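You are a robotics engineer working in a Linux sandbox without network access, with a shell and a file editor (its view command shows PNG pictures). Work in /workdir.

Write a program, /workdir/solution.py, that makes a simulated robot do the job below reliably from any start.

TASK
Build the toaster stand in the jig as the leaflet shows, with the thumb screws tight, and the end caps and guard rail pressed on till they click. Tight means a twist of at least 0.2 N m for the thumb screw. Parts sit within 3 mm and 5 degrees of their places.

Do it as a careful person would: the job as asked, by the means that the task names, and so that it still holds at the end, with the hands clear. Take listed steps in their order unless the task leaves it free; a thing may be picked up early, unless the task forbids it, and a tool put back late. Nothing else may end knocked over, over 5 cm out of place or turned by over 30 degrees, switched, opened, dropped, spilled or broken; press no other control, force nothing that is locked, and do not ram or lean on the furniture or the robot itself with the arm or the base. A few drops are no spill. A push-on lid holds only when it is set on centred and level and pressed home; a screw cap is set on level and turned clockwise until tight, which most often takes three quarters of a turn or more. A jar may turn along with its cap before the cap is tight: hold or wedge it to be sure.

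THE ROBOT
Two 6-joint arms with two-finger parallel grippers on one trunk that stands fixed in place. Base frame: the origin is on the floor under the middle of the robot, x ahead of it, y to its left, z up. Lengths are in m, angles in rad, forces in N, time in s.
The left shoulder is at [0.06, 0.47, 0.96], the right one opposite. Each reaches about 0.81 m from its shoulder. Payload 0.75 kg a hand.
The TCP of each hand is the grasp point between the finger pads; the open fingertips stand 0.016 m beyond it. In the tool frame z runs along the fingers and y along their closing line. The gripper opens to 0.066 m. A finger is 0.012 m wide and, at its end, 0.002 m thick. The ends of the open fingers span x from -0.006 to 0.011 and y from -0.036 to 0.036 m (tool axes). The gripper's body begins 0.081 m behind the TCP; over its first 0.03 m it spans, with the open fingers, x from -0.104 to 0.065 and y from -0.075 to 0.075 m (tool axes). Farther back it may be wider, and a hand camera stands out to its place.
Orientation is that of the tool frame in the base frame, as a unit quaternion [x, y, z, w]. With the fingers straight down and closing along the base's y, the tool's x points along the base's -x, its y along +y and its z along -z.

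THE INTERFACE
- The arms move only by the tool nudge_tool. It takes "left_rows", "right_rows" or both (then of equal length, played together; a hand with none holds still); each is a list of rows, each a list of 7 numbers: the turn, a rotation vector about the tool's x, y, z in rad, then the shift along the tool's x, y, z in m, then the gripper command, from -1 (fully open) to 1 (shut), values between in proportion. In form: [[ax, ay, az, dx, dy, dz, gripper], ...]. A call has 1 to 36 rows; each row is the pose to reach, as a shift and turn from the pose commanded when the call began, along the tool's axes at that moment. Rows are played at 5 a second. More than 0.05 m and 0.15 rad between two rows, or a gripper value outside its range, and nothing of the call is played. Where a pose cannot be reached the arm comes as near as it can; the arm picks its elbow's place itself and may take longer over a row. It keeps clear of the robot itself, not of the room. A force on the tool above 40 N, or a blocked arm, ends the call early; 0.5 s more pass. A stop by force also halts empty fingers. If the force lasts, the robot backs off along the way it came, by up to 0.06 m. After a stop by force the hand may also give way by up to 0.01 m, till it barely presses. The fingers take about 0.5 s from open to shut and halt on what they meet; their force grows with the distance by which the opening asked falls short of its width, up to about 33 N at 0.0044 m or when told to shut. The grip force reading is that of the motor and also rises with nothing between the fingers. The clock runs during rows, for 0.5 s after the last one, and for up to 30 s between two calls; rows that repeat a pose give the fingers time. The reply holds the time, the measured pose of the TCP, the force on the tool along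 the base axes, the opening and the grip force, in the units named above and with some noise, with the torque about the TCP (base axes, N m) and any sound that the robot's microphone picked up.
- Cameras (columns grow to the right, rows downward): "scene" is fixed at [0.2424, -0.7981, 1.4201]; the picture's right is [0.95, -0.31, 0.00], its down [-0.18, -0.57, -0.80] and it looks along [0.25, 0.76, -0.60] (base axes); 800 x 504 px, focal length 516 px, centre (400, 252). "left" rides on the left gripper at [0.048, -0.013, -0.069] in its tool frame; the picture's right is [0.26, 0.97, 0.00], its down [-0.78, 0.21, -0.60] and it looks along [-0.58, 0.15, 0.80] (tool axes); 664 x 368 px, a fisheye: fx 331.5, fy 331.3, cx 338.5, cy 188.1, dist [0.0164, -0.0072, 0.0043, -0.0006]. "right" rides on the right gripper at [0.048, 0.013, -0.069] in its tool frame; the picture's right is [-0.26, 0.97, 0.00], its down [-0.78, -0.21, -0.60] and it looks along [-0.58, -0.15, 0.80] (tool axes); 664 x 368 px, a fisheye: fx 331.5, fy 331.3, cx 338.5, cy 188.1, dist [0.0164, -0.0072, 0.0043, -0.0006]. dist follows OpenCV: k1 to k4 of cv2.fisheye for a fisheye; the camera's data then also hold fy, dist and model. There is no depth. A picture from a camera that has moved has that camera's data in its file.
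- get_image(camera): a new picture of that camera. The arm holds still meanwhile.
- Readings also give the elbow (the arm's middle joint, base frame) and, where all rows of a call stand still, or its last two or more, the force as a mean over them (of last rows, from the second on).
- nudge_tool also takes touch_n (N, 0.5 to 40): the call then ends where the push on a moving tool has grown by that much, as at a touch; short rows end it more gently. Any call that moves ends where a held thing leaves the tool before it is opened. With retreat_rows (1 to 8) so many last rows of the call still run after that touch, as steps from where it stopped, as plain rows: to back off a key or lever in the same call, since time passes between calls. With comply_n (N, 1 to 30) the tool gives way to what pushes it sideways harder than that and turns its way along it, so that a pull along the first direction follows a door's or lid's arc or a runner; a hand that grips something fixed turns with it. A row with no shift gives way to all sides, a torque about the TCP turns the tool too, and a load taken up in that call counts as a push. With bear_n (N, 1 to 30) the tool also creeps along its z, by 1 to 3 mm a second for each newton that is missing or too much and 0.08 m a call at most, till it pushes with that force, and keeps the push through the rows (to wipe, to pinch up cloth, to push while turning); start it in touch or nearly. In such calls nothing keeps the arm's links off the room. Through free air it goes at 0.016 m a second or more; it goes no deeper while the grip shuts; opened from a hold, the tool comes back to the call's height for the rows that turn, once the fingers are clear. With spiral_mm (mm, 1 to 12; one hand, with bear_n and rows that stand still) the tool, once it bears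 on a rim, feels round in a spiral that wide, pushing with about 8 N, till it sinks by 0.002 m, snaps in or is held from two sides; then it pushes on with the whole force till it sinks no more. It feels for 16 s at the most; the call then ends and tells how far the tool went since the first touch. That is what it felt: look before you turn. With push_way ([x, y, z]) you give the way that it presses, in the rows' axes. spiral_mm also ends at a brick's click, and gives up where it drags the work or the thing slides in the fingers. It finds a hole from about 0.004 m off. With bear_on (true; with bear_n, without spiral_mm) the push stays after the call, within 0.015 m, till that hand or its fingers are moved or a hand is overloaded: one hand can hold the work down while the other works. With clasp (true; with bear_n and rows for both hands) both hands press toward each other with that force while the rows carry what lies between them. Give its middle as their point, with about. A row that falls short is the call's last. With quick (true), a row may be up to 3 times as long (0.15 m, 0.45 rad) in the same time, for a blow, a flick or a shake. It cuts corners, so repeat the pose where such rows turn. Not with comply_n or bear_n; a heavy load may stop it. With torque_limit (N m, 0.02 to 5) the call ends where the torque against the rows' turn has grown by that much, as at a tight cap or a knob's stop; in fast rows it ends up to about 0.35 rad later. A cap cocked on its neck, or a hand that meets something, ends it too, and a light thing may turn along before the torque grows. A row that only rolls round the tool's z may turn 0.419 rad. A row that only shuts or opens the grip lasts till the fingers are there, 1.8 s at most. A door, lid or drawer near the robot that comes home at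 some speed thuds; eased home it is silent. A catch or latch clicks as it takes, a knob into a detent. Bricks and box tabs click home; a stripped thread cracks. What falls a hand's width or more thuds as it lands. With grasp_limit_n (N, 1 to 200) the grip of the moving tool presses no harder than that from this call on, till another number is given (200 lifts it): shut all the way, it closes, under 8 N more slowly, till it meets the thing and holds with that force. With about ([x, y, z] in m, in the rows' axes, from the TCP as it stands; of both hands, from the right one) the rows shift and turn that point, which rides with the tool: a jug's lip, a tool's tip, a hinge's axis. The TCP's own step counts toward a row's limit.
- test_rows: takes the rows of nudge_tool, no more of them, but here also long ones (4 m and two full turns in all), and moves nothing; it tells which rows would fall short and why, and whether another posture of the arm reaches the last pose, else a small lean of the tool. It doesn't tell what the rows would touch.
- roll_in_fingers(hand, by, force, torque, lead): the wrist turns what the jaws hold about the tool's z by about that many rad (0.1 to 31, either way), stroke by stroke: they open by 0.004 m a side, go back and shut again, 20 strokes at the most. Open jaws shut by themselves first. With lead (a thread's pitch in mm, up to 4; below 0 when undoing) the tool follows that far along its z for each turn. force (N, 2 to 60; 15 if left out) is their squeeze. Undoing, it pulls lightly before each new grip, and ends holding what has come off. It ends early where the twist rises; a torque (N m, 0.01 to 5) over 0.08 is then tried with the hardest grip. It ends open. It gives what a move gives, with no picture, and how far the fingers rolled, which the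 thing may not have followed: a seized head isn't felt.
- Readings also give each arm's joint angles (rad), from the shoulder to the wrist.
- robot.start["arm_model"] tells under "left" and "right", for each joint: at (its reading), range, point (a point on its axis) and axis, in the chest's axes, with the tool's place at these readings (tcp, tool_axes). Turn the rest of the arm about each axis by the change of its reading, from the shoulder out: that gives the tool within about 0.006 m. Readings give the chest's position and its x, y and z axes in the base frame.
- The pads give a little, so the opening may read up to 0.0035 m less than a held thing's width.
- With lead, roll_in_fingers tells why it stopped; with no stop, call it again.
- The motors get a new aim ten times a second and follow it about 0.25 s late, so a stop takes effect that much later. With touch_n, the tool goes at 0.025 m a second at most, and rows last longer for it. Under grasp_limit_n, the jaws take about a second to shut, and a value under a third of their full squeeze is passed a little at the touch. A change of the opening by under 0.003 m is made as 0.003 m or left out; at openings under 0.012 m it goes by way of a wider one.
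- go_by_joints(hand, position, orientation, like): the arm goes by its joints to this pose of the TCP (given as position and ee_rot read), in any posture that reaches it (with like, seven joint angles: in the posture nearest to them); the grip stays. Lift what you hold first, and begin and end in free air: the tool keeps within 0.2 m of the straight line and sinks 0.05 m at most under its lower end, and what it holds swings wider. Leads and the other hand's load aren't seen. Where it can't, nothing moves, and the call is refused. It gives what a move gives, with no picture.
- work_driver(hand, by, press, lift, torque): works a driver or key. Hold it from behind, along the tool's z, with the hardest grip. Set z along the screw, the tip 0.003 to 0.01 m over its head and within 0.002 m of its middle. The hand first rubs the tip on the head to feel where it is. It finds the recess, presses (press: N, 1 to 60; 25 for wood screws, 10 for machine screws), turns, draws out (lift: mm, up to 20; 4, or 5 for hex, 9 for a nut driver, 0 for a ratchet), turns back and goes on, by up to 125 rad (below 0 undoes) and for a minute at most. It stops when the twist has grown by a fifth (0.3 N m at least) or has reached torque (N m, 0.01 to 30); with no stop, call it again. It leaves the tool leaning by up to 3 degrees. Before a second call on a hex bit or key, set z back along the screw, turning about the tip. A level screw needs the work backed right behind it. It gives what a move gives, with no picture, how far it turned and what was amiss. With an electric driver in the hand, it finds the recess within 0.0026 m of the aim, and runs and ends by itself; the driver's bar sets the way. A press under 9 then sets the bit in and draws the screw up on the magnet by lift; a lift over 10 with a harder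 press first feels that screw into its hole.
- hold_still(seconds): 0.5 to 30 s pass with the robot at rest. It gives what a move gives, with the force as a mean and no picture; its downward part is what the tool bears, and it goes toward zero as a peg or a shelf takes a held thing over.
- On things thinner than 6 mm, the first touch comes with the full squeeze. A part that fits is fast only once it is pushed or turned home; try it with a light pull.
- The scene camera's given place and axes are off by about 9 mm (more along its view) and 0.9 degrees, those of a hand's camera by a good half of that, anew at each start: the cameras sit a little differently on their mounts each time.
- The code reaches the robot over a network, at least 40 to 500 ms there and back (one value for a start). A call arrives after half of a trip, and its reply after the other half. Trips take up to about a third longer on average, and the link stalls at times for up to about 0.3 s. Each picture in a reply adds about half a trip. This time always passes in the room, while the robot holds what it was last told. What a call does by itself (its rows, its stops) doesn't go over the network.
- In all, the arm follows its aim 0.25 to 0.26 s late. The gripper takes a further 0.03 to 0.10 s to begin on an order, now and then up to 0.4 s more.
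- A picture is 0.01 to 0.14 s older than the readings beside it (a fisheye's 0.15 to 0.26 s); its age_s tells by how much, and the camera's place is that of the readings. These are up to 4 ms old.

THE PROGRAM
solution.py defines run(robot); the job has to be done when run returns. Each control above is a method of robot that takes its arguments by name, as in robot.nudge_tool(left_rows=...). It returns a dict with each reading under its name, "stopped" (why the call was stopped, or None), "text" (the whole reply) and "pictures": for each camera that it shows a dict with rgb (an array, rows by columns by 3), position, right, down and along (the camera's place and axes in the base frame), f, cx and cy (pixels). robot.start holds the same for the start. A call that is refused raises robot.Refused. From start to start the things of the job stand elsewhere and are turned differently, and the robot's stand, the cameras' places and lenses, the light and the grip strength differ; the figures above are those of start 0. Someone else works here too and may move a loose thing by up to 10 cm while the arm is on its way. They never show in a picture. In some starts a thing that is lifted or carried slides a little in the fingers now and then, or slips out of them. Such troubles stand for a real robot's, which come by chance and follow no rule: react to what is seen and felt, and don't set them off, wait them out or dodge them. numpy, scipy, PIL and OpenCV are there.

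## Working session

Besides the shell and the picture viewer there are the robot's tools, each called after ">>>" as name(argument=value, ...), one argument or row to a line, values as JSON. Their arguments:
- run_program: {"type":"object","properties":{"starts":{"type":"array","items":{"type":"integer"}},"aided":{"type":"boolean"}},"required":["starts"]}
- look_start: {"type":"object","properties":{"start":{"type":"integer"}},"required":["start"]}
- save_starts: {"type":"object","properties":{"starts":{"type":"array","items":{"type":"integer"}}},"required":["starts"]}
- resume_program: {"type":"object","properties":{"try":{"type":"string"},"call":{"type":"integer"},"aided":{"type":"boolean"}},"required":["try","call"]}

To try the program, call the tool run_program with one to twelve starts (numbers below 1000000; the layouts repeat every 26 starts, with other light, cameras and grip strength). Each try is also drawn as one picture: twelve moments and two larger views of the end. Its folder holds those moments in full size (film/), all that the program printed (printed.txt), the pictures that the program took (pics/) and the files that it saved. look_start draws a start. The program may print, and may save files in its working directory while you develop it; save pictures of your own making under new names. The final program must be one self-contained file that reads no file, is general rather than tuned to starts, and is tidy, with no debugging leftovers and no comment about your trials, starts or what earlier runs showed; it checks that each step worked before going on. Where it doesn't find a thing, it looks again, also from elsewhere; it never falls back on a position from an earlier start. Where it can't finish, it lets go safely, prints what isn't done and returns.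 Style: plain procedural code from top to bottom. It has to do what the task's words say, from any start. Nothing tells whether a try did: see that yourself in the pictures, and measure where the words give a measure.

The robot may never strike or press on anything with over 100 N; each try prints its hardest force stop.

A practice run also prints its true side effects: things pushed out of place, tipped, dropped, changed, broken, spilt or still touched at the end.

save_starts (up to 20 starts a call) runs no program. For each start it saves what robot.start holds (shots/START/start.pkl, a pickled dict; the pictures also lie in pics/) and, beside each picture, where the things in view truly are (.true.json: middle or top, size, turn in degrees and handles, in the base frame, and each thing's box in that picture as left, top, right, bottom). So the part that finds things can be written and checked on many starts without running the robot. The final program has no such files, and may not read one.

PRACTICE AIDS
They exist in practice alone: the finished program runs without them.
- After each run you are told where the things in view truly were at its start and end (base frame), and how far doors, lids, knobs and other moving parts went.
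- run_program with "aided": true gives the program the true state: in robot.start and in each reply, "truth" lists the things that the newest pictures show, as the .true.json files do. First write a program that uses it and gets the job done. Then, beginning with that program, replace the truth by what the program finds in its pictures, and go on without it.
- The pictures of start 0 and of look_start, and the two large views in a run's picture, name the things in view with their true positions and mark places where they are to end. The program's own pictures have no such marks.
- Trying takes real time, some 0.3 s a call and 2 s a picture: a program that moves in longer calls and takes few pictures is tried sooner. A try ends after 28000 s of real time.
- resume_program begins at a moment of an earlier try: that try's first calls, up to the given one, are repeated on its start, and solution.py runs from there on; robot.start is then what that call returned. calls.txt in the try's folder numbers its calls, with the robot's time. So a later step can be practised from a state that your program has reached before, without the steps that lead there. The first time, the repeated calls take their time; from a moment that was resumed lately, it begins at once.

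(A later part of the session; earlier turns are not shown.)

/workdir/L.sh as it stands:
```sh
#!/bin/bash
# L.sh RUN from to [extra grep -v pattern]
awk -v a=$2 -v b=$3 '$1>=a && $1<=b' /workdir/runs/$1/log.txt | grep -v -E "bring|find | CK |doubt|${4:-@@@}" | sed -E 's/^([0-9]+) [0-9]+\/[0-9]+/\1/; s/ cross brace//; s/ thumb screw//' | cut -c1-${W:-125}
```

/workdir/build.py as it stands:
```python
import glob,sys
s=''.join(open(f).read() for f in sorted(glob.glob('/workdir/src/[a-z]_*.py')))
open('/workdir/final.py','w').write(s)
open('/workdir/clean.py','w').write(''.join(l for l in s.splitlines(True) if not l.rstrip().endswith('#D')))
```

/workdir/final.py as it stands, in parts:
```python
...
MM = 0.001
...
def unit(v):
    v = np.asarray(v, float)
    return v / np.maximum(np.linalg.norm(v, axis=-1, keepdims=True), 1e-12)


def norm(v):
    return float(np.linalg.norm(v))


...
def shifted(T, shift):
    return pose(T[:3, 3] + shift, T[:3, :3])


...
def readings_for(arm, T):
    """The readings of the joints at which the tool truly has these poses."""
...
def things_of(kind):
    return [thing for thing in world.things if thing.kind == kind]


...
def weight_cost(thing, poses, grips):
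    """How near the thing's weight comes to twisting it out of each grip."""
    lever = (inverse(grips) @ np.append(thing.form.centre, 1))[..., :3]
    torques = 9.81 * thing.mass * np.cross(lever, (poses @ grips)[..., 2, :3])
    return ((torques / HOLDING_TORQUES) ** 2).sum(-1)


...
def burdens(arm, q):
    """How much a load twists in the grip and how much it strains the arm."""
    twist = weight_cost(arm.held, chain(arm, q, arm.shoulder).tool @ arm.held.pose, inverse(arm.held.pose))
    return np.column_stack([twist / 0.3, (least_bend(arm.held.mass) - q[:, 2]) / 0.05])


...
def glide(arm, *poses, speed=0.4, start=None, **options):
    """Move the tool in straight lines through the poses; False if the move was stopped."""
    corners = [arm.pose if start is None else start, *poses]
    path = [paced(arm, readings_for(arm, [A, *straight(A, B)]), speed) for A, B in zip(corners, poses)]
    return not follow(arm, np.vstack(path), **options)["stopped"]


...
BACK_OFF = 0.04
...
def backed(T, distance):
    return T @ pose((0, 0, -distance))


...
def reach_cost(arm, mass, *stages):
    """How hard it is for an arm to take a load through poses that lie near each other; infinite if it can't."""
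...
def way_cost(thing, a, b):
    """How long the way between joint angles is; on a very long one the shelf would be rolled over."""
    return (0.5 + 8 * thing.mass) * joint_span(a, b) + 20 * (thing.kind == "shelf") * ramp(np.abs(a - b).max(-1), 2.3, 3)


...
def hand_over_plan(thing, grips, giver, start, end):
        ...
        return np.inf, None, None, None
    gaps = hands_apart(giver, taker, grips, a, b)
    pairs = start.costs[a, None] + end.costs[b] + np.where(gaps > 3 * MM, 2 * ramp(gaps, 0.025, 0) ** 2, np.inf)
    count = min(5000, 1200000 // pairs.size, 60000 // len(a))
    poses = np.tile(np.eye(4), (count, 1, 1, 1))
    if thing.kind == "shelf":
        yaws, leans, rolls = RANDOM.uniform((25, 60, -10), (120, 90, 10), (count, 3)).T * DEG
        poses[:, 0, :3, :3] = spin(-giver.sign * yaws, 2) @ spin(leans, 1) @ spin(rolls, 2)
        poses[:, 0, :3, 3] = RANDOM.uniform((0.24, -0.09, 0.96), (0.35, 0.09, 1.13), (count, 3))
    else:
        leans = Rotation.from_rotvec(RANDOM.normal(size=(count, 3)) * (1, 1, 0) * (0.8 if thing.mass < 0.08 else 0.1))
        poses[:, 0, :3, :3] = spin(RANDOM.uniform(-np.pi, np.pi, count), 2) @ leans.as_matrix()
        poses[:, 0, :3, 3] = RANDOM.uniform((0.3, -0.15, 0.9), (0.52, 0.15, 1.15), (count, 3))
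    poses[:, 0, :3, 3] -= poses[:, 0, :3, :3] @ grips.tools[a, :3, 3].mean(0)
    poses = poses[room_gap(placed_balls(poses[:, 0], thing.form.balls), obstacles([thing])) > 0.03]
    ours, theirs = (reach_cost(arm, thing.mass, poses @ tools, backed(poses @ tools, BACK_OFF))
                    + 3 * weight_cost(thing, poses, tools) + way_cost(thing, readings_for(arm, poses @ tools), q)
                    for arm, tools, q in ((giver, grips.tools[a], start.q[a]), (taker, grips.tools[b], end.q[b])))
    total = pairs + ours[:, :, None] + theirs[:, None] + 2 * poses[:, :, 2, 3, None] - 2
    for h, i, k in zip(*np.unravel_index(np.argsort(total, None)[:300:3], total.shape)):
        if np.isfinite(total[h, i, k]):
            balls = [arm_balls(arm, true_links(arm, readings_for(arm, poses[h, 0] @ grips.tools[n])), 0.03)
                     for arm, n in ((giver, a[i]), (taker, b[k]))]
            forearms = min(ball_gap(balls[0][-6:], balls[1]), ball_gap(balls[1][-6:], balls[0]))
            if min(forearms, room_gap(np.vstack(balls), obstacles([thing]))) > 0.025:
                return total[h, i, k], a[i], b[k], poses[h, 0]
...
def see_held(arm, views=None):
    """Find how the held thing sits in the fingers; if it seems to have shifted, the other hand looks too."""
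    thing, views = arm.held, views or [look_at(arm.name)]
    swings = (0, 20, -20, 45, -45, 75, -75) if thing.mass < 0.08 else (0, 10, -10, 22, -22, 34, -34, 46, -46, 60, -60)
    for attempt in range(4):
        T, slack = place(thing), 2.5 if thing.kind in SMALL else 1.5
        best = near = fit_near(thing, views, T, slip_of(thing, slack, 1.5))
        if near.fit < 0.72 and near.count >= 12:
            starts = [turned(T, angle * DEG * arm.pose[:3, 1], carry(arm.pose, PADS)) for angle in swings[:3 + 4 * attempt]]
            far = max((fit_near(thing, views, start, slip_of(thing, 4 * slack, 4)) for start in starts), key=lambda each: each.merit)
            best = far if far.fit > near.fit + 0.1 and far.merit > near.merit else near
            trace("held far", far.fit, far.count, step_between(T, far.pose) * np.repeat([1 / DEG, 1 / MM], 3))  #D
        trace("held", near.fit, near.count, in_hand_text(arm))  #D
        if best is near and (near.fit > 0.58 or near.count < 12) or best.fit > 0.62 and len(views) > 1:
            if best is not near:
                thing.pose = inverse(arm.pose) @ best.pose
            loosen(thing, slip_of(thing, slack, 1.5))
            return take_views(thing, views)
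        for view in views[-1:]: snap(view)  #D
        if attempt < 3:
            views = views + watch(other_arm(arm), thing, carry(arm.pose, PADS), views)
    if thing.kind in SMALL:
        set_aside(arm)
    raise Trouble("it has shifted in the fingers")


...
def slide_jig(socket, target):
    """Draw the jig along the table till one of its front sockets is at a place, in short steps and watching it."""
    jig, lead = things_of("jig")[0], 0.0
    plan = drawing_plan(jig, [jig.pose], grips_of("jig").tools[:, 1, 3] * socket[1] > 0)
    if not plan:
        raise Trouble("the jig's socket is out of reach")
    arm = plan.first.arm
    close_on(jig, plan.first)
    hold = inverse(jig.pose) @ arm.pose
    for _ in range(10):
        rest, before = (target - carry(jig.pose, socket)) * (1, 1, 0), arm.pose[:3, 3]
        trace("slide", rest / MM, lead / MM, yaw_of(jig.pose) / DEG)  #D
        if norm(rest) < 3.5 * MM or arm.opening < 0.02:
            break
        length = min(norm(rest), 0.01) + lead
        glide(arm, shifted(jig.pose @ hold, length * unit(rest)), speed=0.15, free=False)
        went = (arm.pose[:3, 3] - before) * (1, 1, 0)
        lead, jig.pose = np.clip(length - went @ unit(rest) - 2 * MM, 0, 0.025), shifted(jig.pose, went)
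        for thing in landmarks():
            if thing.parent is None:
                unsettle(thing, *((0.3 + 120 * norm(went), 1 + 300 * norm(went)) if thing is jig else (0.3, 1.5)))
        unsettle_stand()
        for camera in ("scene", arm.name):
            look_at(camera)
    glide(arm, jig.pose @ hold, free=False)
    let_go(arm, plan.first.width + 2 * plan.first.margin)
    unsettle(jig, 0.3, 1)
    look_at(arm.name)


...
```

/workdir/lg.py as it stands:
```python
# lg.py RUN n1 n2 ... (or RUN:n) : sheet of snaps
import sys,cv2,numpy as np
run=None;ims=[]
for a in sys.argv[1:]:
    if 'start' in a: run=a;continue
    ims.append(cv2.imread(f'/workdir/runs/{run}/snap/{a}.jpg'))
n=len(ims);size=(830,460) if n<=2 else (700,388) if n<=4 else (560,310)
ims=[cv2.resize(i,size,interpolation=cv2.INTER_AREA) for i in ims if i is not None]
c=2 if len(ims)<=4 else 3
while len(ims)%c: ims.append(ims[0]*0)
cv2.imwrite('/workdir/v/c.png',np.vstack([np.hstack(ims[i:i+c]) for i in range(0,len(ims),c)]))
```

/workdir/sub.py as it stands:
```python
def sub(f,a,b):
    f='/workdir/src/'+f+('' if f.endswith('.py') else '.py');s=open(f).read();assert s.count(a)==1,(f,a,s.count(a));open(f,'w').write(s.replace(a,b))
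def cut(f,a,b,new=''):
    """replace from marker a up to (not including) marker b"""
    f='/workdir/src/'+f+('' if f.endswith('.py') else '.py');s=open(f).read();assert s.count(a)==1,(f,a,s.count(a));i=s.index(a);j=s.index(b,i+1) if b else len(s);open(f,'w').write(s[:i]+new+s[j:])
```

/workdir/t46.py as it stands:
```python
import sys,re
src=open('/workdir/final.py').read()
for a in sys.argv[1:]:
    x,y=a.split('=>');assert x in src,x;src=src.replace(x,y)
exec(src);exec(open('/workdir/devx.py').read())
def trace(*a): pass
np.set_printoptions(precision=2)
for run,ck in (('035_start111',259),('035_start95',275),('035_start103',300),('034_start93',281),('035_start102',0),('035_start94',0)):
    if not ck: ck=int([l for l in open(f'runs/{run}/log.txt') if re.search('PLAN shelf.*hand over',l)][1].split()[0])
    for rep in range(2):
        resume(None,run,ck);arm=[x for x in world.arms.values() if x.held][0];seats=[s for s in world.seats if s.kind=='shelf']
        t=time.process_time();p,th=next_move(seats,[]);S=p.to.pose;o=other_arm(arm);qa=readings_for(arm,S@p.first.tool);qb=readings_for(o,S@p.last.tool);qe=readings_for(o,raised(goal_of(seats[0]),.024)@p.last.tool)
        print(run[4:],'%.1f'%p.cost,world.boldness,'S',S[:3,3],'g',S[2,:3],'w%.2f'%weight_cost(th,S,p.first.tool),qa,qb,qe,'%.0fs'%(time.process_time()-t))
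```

```bash
cd /workdir && python - <<'EOF'
exec(open('sub.py').read())
sub('j_grasp','''    ours, theirs = (reach_cost(arm, thing.mass, poses @ tools, backed(poses @ tools, BACK_OFF))
                    + 3 * weight_cost(thing, poses, tools) + way_cost(thing, readings_for(arm, poses @ tools), q)
                    for arm, tools, q in ((giver, grips.tools[a], start.q[a]), (taker, grips.tools[b], end.q[b])))''','''    ours, theirs = (reach_cost(arm, min(thing.mass, 0.42), poses @ tools, backed(poses @ tools, BACK_OFF))
                    + care * weight_cost(thing, poses, tools) + way_cost(thing, readings_for(arm, poses @ tools), q)
                    for arm, tools, q, care in ((giver, grips.tools[a], start.q[a], 3 + 30 * (thing.kind == "shelf")),
                                                (taker, grips.tools[b], end.q[b], 3)))''')
sub('j_grasp','''RANDOM.uniform((0.24, -0.09, 0.96), (0.35, 0.09, 1.13), (count, 3))''','''RANDOM.uniform((0.24, -0.08, 0.98), (0.38, 0.08, 1.2), (count, 3))''')
EOF
python build.py; python t46.py
```

```text
start111 9.9 0 S [ 0.29 -0.    0.95] g [-0.94 -0.09  0.32] w0.03 [ 0.78  0.39  1.56  1.35  1.3  -0.42] [ 1.19  0.27  1.33 -0.24  1.3  -1.01] [ 0.85  0.4   2.23 -2.2   1.23  1.12] 0s
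start111 9.8 0 S [0.27 0.   0.93] g [-0.97 -0.07  0.24] w0.01 [ 0.76  0.49  1.54  1.38  1.45 -0.48] [ 1.21  0.36  1.27 -0.2   1.36 -0.88] [ 0.87  0.4   2.21 -2.19  1.23  1.11] 0s
start95 9.3 0 S [ 0.32 -0.02  0.91] g [-0.95 -0.11  0.29] w0.02 [ 0.74  0.48  1.6   1.59  1.15 -0.7 ] [ 1.09  0.31  1.4  -0.25  1.17 -1.11] [ 0.78  0.46  2.09 -2.29  1.13  1.14] 0s
start95 9.2 0 S [ 0.28 -0.04  0.93] g [-0.97 -0.06  0.23] w0.01 [ 0.8   0.54  1.46  1.54  1.3  -0.57] [ 1.17  0.23  1.46 -0.22  1.28 -0.86] [ 0.79  0.47  2.07 -2.28  1.13  1.13] 0s
start103 10.0 0 S [0.28 0.01 0.94] g [-0.96 -0.08  0.25] w0.01 [ 0.75  0.48  1.49  1.36  1.5  -0.6 ] [ 1.09  0.3   1.32  0.07  1.25 -1.1 ] [ 0.98  0.59  1.82 -2.21  1.1   0.96] 0s
start103 9.8 0 S [0.26 0.02 0.93] g [-0.94 -0.05  0.33] w0.02 [ 0.79  0.44  1.54  1.26  1.49 -0.6 ] [ 1.18  0.22  1.51 -0.03  1.06 -0.89] [ 0.97  0.58  1.84 -2.22  1.11  0.98] 0s
start93 9.8 0 S [ 0.31 -0.02  0.95] g [-0.94 -0.03  0.34] w0.01 [ 0.81  0.42  1.51  1.35  1.14 -0.42] [ 1.11  0.23  1.43 -0.24  1.19 -1.15] [ 0.98  0.5   2.02 -2.18  1.24  1.08] 0s
start93 9.7 0 S [ 0.3  -0.    0.92] g [-0.94 -0.03  0.35] w0.02 [ 0.79  0.46  1.51  1.31  1.28 -0.51] [ 1.19  0.28  1.44 -0.32  1.18 -0.89] [ 0.98  0.5   2.02 -2.18  1.24  1.08] 0s
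start102 10.4 0 S [ 0.31 -0.04  0.95] g [-0.96 -0.04  0.27] w0.01 [ 0.8   0.44  1.52  1.47  1.12 -0.45] [ 1.03  0.25  1.37 -0.09  1.31 -1.36] [ 0.91  0.65  1.69 -2.06  1.17  0.87] 0s
start102 10.5 0 S [ 0.28 -0.05  0.96] g [-0.97 -0.01  0.23] w0.00 [ 0.84  0.39  1.57  1.53  1.07 -0.42] [ 1.04  0.21  1.37 -0.05  1.38 -1.38] [ 0.91  0.65  1.69 -2.06  1.17  0.87] 0s
start94 9.8 0 S [ 0.24 -0.09  0.99] g [-0.98 -0.08  0.16] w0.01 [ 0.96  0.44  1.46  1.58  1.09 -0.44] [ 1.16  0.1   1.42 -0.19  1.58 -0.97] [ 0.65  0.44  2.14 -2.46  1.19  1.28] 0s
start94 9.5 0 S [ 0.29 -0.06  0.91] g [-0.97 -0.13  0.21] w0.03 [ 0.83  0.59  1.48  1.55  1.26 -0.68] [ 1.13  0.28  1.44 -0.26  1.38 -0.89] [ 0.65  0.44  2.14 -2.46  1.19  1.28] 0s
```

```bash
cd /workdir && python - <<'EOF'
exec(open('sub.py').read())
sub('f_plan','''    return np.column_stack([twist / 0.3, (least_bend''','''    by_pocket = arm.held.kind == "shelf" and arm.width < 16 * MM
    return np.column_stack([twist / (0.07 if by_pocket else 0.3), (least_bend''')
sub('l_hands','''or best.fit > 0.62 and len(views) > 1:''','''or best.fit > np.clip(near.fit + 0.2, 0.5, 0.62) and len(views) > 1:''')
sub('l_hands','''        glide(arm, shifted(jig.pose @ hold, length * unit(rest)), speed=0.15, free=False)
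''','''        stops += not glide(arm, shifted(jig.pose @ hold, length * unit(rest)), speed=0.15, free=False)
''')
sub('l_hands','''    jig, lead = things_of("jig")[0], 0.0
''','''    jig, lead, stops = things_of("jig")[0], 0.0, 0
''')
sub('l_hands','''        if norm(rest) < 3.5 * MM or arm.opening < 0.02:''','''        if norm(rest) < 3.5 * MM or arm.opening < 0.02 or stops > 1:''')
EOF
python build.py; for r in 96 101; do a=$(grep -a -m1 'PLAN rail' runs/035_start$r/log.txt | cut -d' ' -f1); ./L.sh 035_start$r $a 2000 'view|before|tray' | cut -c1-112; echo; done
```

```text
1075 PLAN rail 15 direct 0.69 l t61 az70 m9 [-59  -6  64] -> l t61 az-17 m9 [-59  -6  64] guard rail 0
1082 shut 2.90 of 6.00
1087 lifted 2.90
1088 held far 0.72 96.0 [1.5 1.2 0.0 0.8 1.3 -0.3]
1088 held 0.70 95.0 [-0.0 0.0 -0.0 -0.0 0.0 0.0] op 2.9
1088 PLAN rail 15 direct 0.71 l t61 az70 m5 [-60  -5  63] -> l t61 az-19 m9 [-60  -5  63] guard rail 0
1092 held 0.78 211.0 [0.2 1.6 0.8 -1.5 0.6 -0.6] op 2.9
1103 sink 7.00 is 9.85 2.61 2.90
1104 sink -1.00 is 9.43 2.61 2.90
1105 wiggled 1.65
1106 sink -2.00 is 3.30 0.33 2.30
1111 press 13 sunk 5.4 p [624.1 20.1 986.7] F [3.2 -3.8 15.7] T*10 [-1.9 -3.8 -2.3] op 2.20 ff 32.9 lag [-0.2 35
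1112 press 20 sunk 5.8 p [620.5 19.8 986.2] F [3.6 -3.4 16.5] T*10 [-1.9 -3.0 -1.8] op 2.20 ff 32.7 lag [-1.4 35
1113 press 26 sunk 7.6 p [620.6 20.1 984.5] F [9.6 -11.2 34.4] T*10 [0.7 2.7 2.8] op 1.60 ff 32.9 lag [-4.4 89.1
1124 TROUBLE it is not in its seat
1124 PLAN rail 15 direct 0.16 r t62 az56 m9 [66 -2 62] -> r t60 az55 m9 [66 -2 62] guard rail 0
1131 shut 4.70 of 6.00
1134 lifted 4.70
1135 held 0.95 64.0 [0.0 0.0 -0.0 0.0 0.0 -0.0] op 4.7
1135 PLAN rail 15 direct 0.10 r t62 az56 m5 [66 -1 63] -> r t60 az54 m9 [66 -1 63] guard rail 0
1139 held 0.88 192.0 [0.4 0.3 -0.4 -0.3 -0.0 0.3] op 4.7
1148 sink 7.00 is 12.9 1.18 4.70
1149 wiggled 12.6
1150 wiggled 9.76
1151 sink -1.00 is 9.59 2.56 4.90
1152 wiggled 9.13
1153 wiggled 9.06
1157 held 0.81 128.0 [1.0 1.2 0.7 -1.6 0.5 -0.2] op 4.7
1167 sink 7.00 is 9.40 2.71 4.90
1168 sink -1.00 is 9.92 3.38 4.90
1169 wiggled 24.8
1170 wiggled 23.4
1174 held 0.85 173.0 [0.4 -2.2 1.0 -1.7 -0.1 -0.4] op 4.9
1184 sink 7.00 is 8.01 1.22 4.70
1185 sink -1.00 is -1.99 0.85 4.70
1186 sink -2.00 is -1.99 0.53 4.70
1191 press 13 sunk 0.4 p [626.8 -103.9 985.7] F [-1.2 1.0 20.3] T*10 [3.0 -0.6 -2.3] op 4.90 ff 32.9 lag [-2.8 3
1192 press 20 sunk 1.4 p [626.2 -104.4 984.7] F [-5.8 -1.3 27.8] T*10 [4.4 -0.7 -4.0] op 4.90 ff 33.5 lag [-1.8 
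1193 !! nudge_tool stopped in row 4 (right hand): the force on the tool passed its limit at 40 N (the readings a
1193 press 26 sunk 7.1 p [623.3 -101.5 979.1] F [2.9 2.2 0.3] T*10 [-2.0 -0.2 -0.6] op 1.60 ff 33.8 lag [0.0 0.0
1203 TROUBLE it is not in its seat
1221 PLAN none
1229 PLAN none

916 PLAN rail 15 direct 0.77 l t61 az73 m9 [-59  -6  64] -> l t61 az-17 m9 [-59  -6  64] guard rail 0
923 shut 4.50 of 6.00
928 lifted 2.70
929 held far 0.68 80.0 [3.6 5.4 10.4 -7.6 15.8 -4.5]
929 held 0.59 76.0 [-0.0 0.0 -0.0 0.0 0.0 -0.1] op 2.7
929 PLAN rail 15 direct 0.77 l t61 az72 m5 [-59  -6  64] -> l t61 az-17 m9 [-59  -6  64] guard rail 0
935 held far 0.71 193.0 [3.9 0.5 5.2 -0.1 3.7 -1.1]
935 held 0.71 182.0 [-0.0 0.0 -0.0 0.0 0.0 -0.1] op 2.1
944 sink 7.00 is 11.9 1.51 2.10
945 wiggled 4.21
946 sink -1.00 is 5.75 2.10 2.10
947 wiggled 1.13
948 sink -2.00 is -0.73 1.11 2.10
953 press 13 sunk 32.0 p [617.9 23.3 956.0] F [-4.1 4.5 2.6] T*10 [-0.5 -1.2 -0.7] op 1.80 ff 32.9 lag [-0.6 4.0
964 TROUBLE it is not in its seat
964 PLAN rail 15 direct 0.98 l t55 az-53 m9 [-66  -2  62] -> l t60 az-54 m9 [-66  -2  62] guard rail 0
970 shut 0.00 of 6.00
972 TROUBLE the fingers have missed it
990 PLAN none
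998 PLAN none
```

```bash
cd /workdir && grep -a 'where\|doubt\|bring\|view' runs/035_start96/log.txt | awk '$1>=1090 && $1<=1112' | cut -c1-110; ls runs/035_start96/snap | sort -n | awk '$1+0>=1085 && $1+0<=1125' | tr '\n' ' '; grep -a 'where' runs/035_start96/log.txt | awk '$1>=1112' | cut -c1-110;  grep -a 'where' runs/035_start101/log.txt | awk '$1>=930' | cut -c1-110
```

```text
1092 3301/247 view left (0.74 94) 
1092 3301/247 view right (0.81 114) 
1092 3301/247 doubt 1.83
1095 3305/247 view right (0.56 150) 
1095 3305/247 doubt 0.69
1097 3311/247 view right (0.86 43) 
1098 3312/247 bring 0.84 -2.49
1099 3313/247 bring 1.18 -1.43
1100 3314/247 bring 1.52 4.23
1101 3317/247 bring 0.47 4.23
1102 3318/247 bring 0.49 2.28
1110 3346/248 where 0.76 241.0 stray 0.81 248.0 [1.8 -2.8 1.1 0.2 1.0 1.9]
1086.jpg 1088.jpg 1092.jpg 1095.jpg 1097.jpg 1110.jpg 1124.jpg 1119 3366/248 where 0.71 312.0 stray 0.86 314.0 [0.1 -4.0 3.1 -3.5 0.5 -1.4]
1122 3371/249 where 0.64 468.0 stray 0.87 510.0 [0.0 -3.5 3.0 -3.6 0.1 -1.5]
1124 3375/249 where 0.66 581.0 stray 0.88 643.0 [0.1 -3.9 3.0 -3.1 0.1 -1.7]
1190 3561/253 where 0.82 178.0 stray 0.84 172.0 [-0.5 1.5 -0.4 -1.6 -4.6 -3.0]
1199 3582/254 where 0.49 229.0 stray 0.74 176.0 [-1.8 0.8 -1.2 -8.3 1.5 -15.8]
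1201 3586/254 where 0.42 370.0 stray 0.58 323.0 [-0.3 4.6 -0.6 -12.2 2.6 -15.7]
1203 3590/255 where 0.41 431.0 stray 0.56 372.0 [-0.7 0.4 -0.7 -7.7 2.9 -16.1]
952 2887/194 where 0.55 185.0 stray 0.65 184.0 [0.2 1.3 2.8 0.2 1.2 -1.4]
959 2902/195 where 0.46 254.0 stray 0.64 213.0 [1.9 5.2 4.0 -3.3 10.2 -38.4]
961 2908/195 where 0.45 311.0 stray 0.56 268.0 [2.5 4.7 4.8 -2.7 6.4 -38.5]
964 2913/196 where 0.44 395.0 stray 0.62 326.0 [1.9 5.4 3.7 -3.0 9.3 -38.7]
```

```bash
cd /workdir && python lg.py 035_start96 1092 1095 1097 1110
```

```text
(no output)
```

View /workdir/v/c.png

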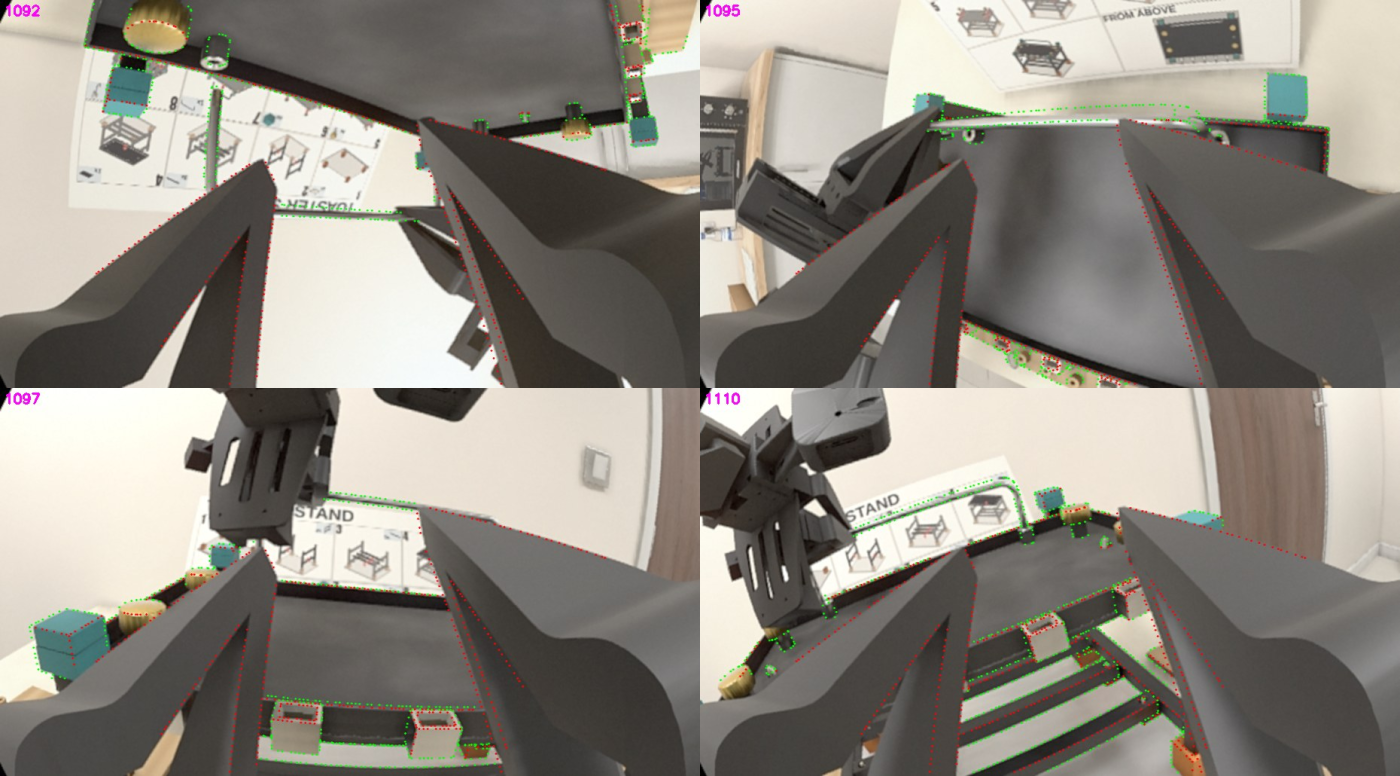

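```bash
cd /workdir; ls; wc -l src/*.py; cat solution.py
```

```text
L.sh
__pycache__
ba0.py
ba1.pkl
ba1.py
ba2.py
build.py
clean.py
dev.py
devx.py
e1.py
fake.py
final.py
fing.pkl
fing.py
fing2.py
geom.py
kin1.py
kin2.py
lg.py
pics
runs
sheet.py
shots
solution.py
src
src_bak1
src_bak2
src_bak3
src_bak4
src_bak5
src_bak6
start0
sub.py
t1.py
t10.py
t11.py
t12.py
t13.py
t14.py
t15.py
t16.py
t17.py
t18.py
t19.py
t2.py
t20.py
t21.py
t3.py
t30.py
t31.py
t32.py
t33.py
t34.py
t35.py
t36.py
t37.py
t38.py
t39.py
t4.py
t40.py
t41.py
t42.py
t43.py
t44.py
t45.py
t46.py
t47.py
t48.py
t5.py
t6.py
t7.py
t8.py
t9.py
tr.py
v
   254 src/a_base.py
   132 src/b_forms.py
   253 src/c_vision.py
   125 src/d_arms.py
   325 src/e_world.py
   218 src/f_plan.py
   154 src/g_move.py
   101 src/h_look.py
   290 src/i_find.py
   365 src/j_grasp.py
    82 src/k_seats.py
   482 src/l_hands.py
   172 src/m_fasten.py
   316 src/z_job.py
  3269 total
exec(open('/workdir/final.py').read());exec(open('/workdir/devx.py').read())
job=run
def run(robot):
    watchdog(9000);job(Rec(robot))
```

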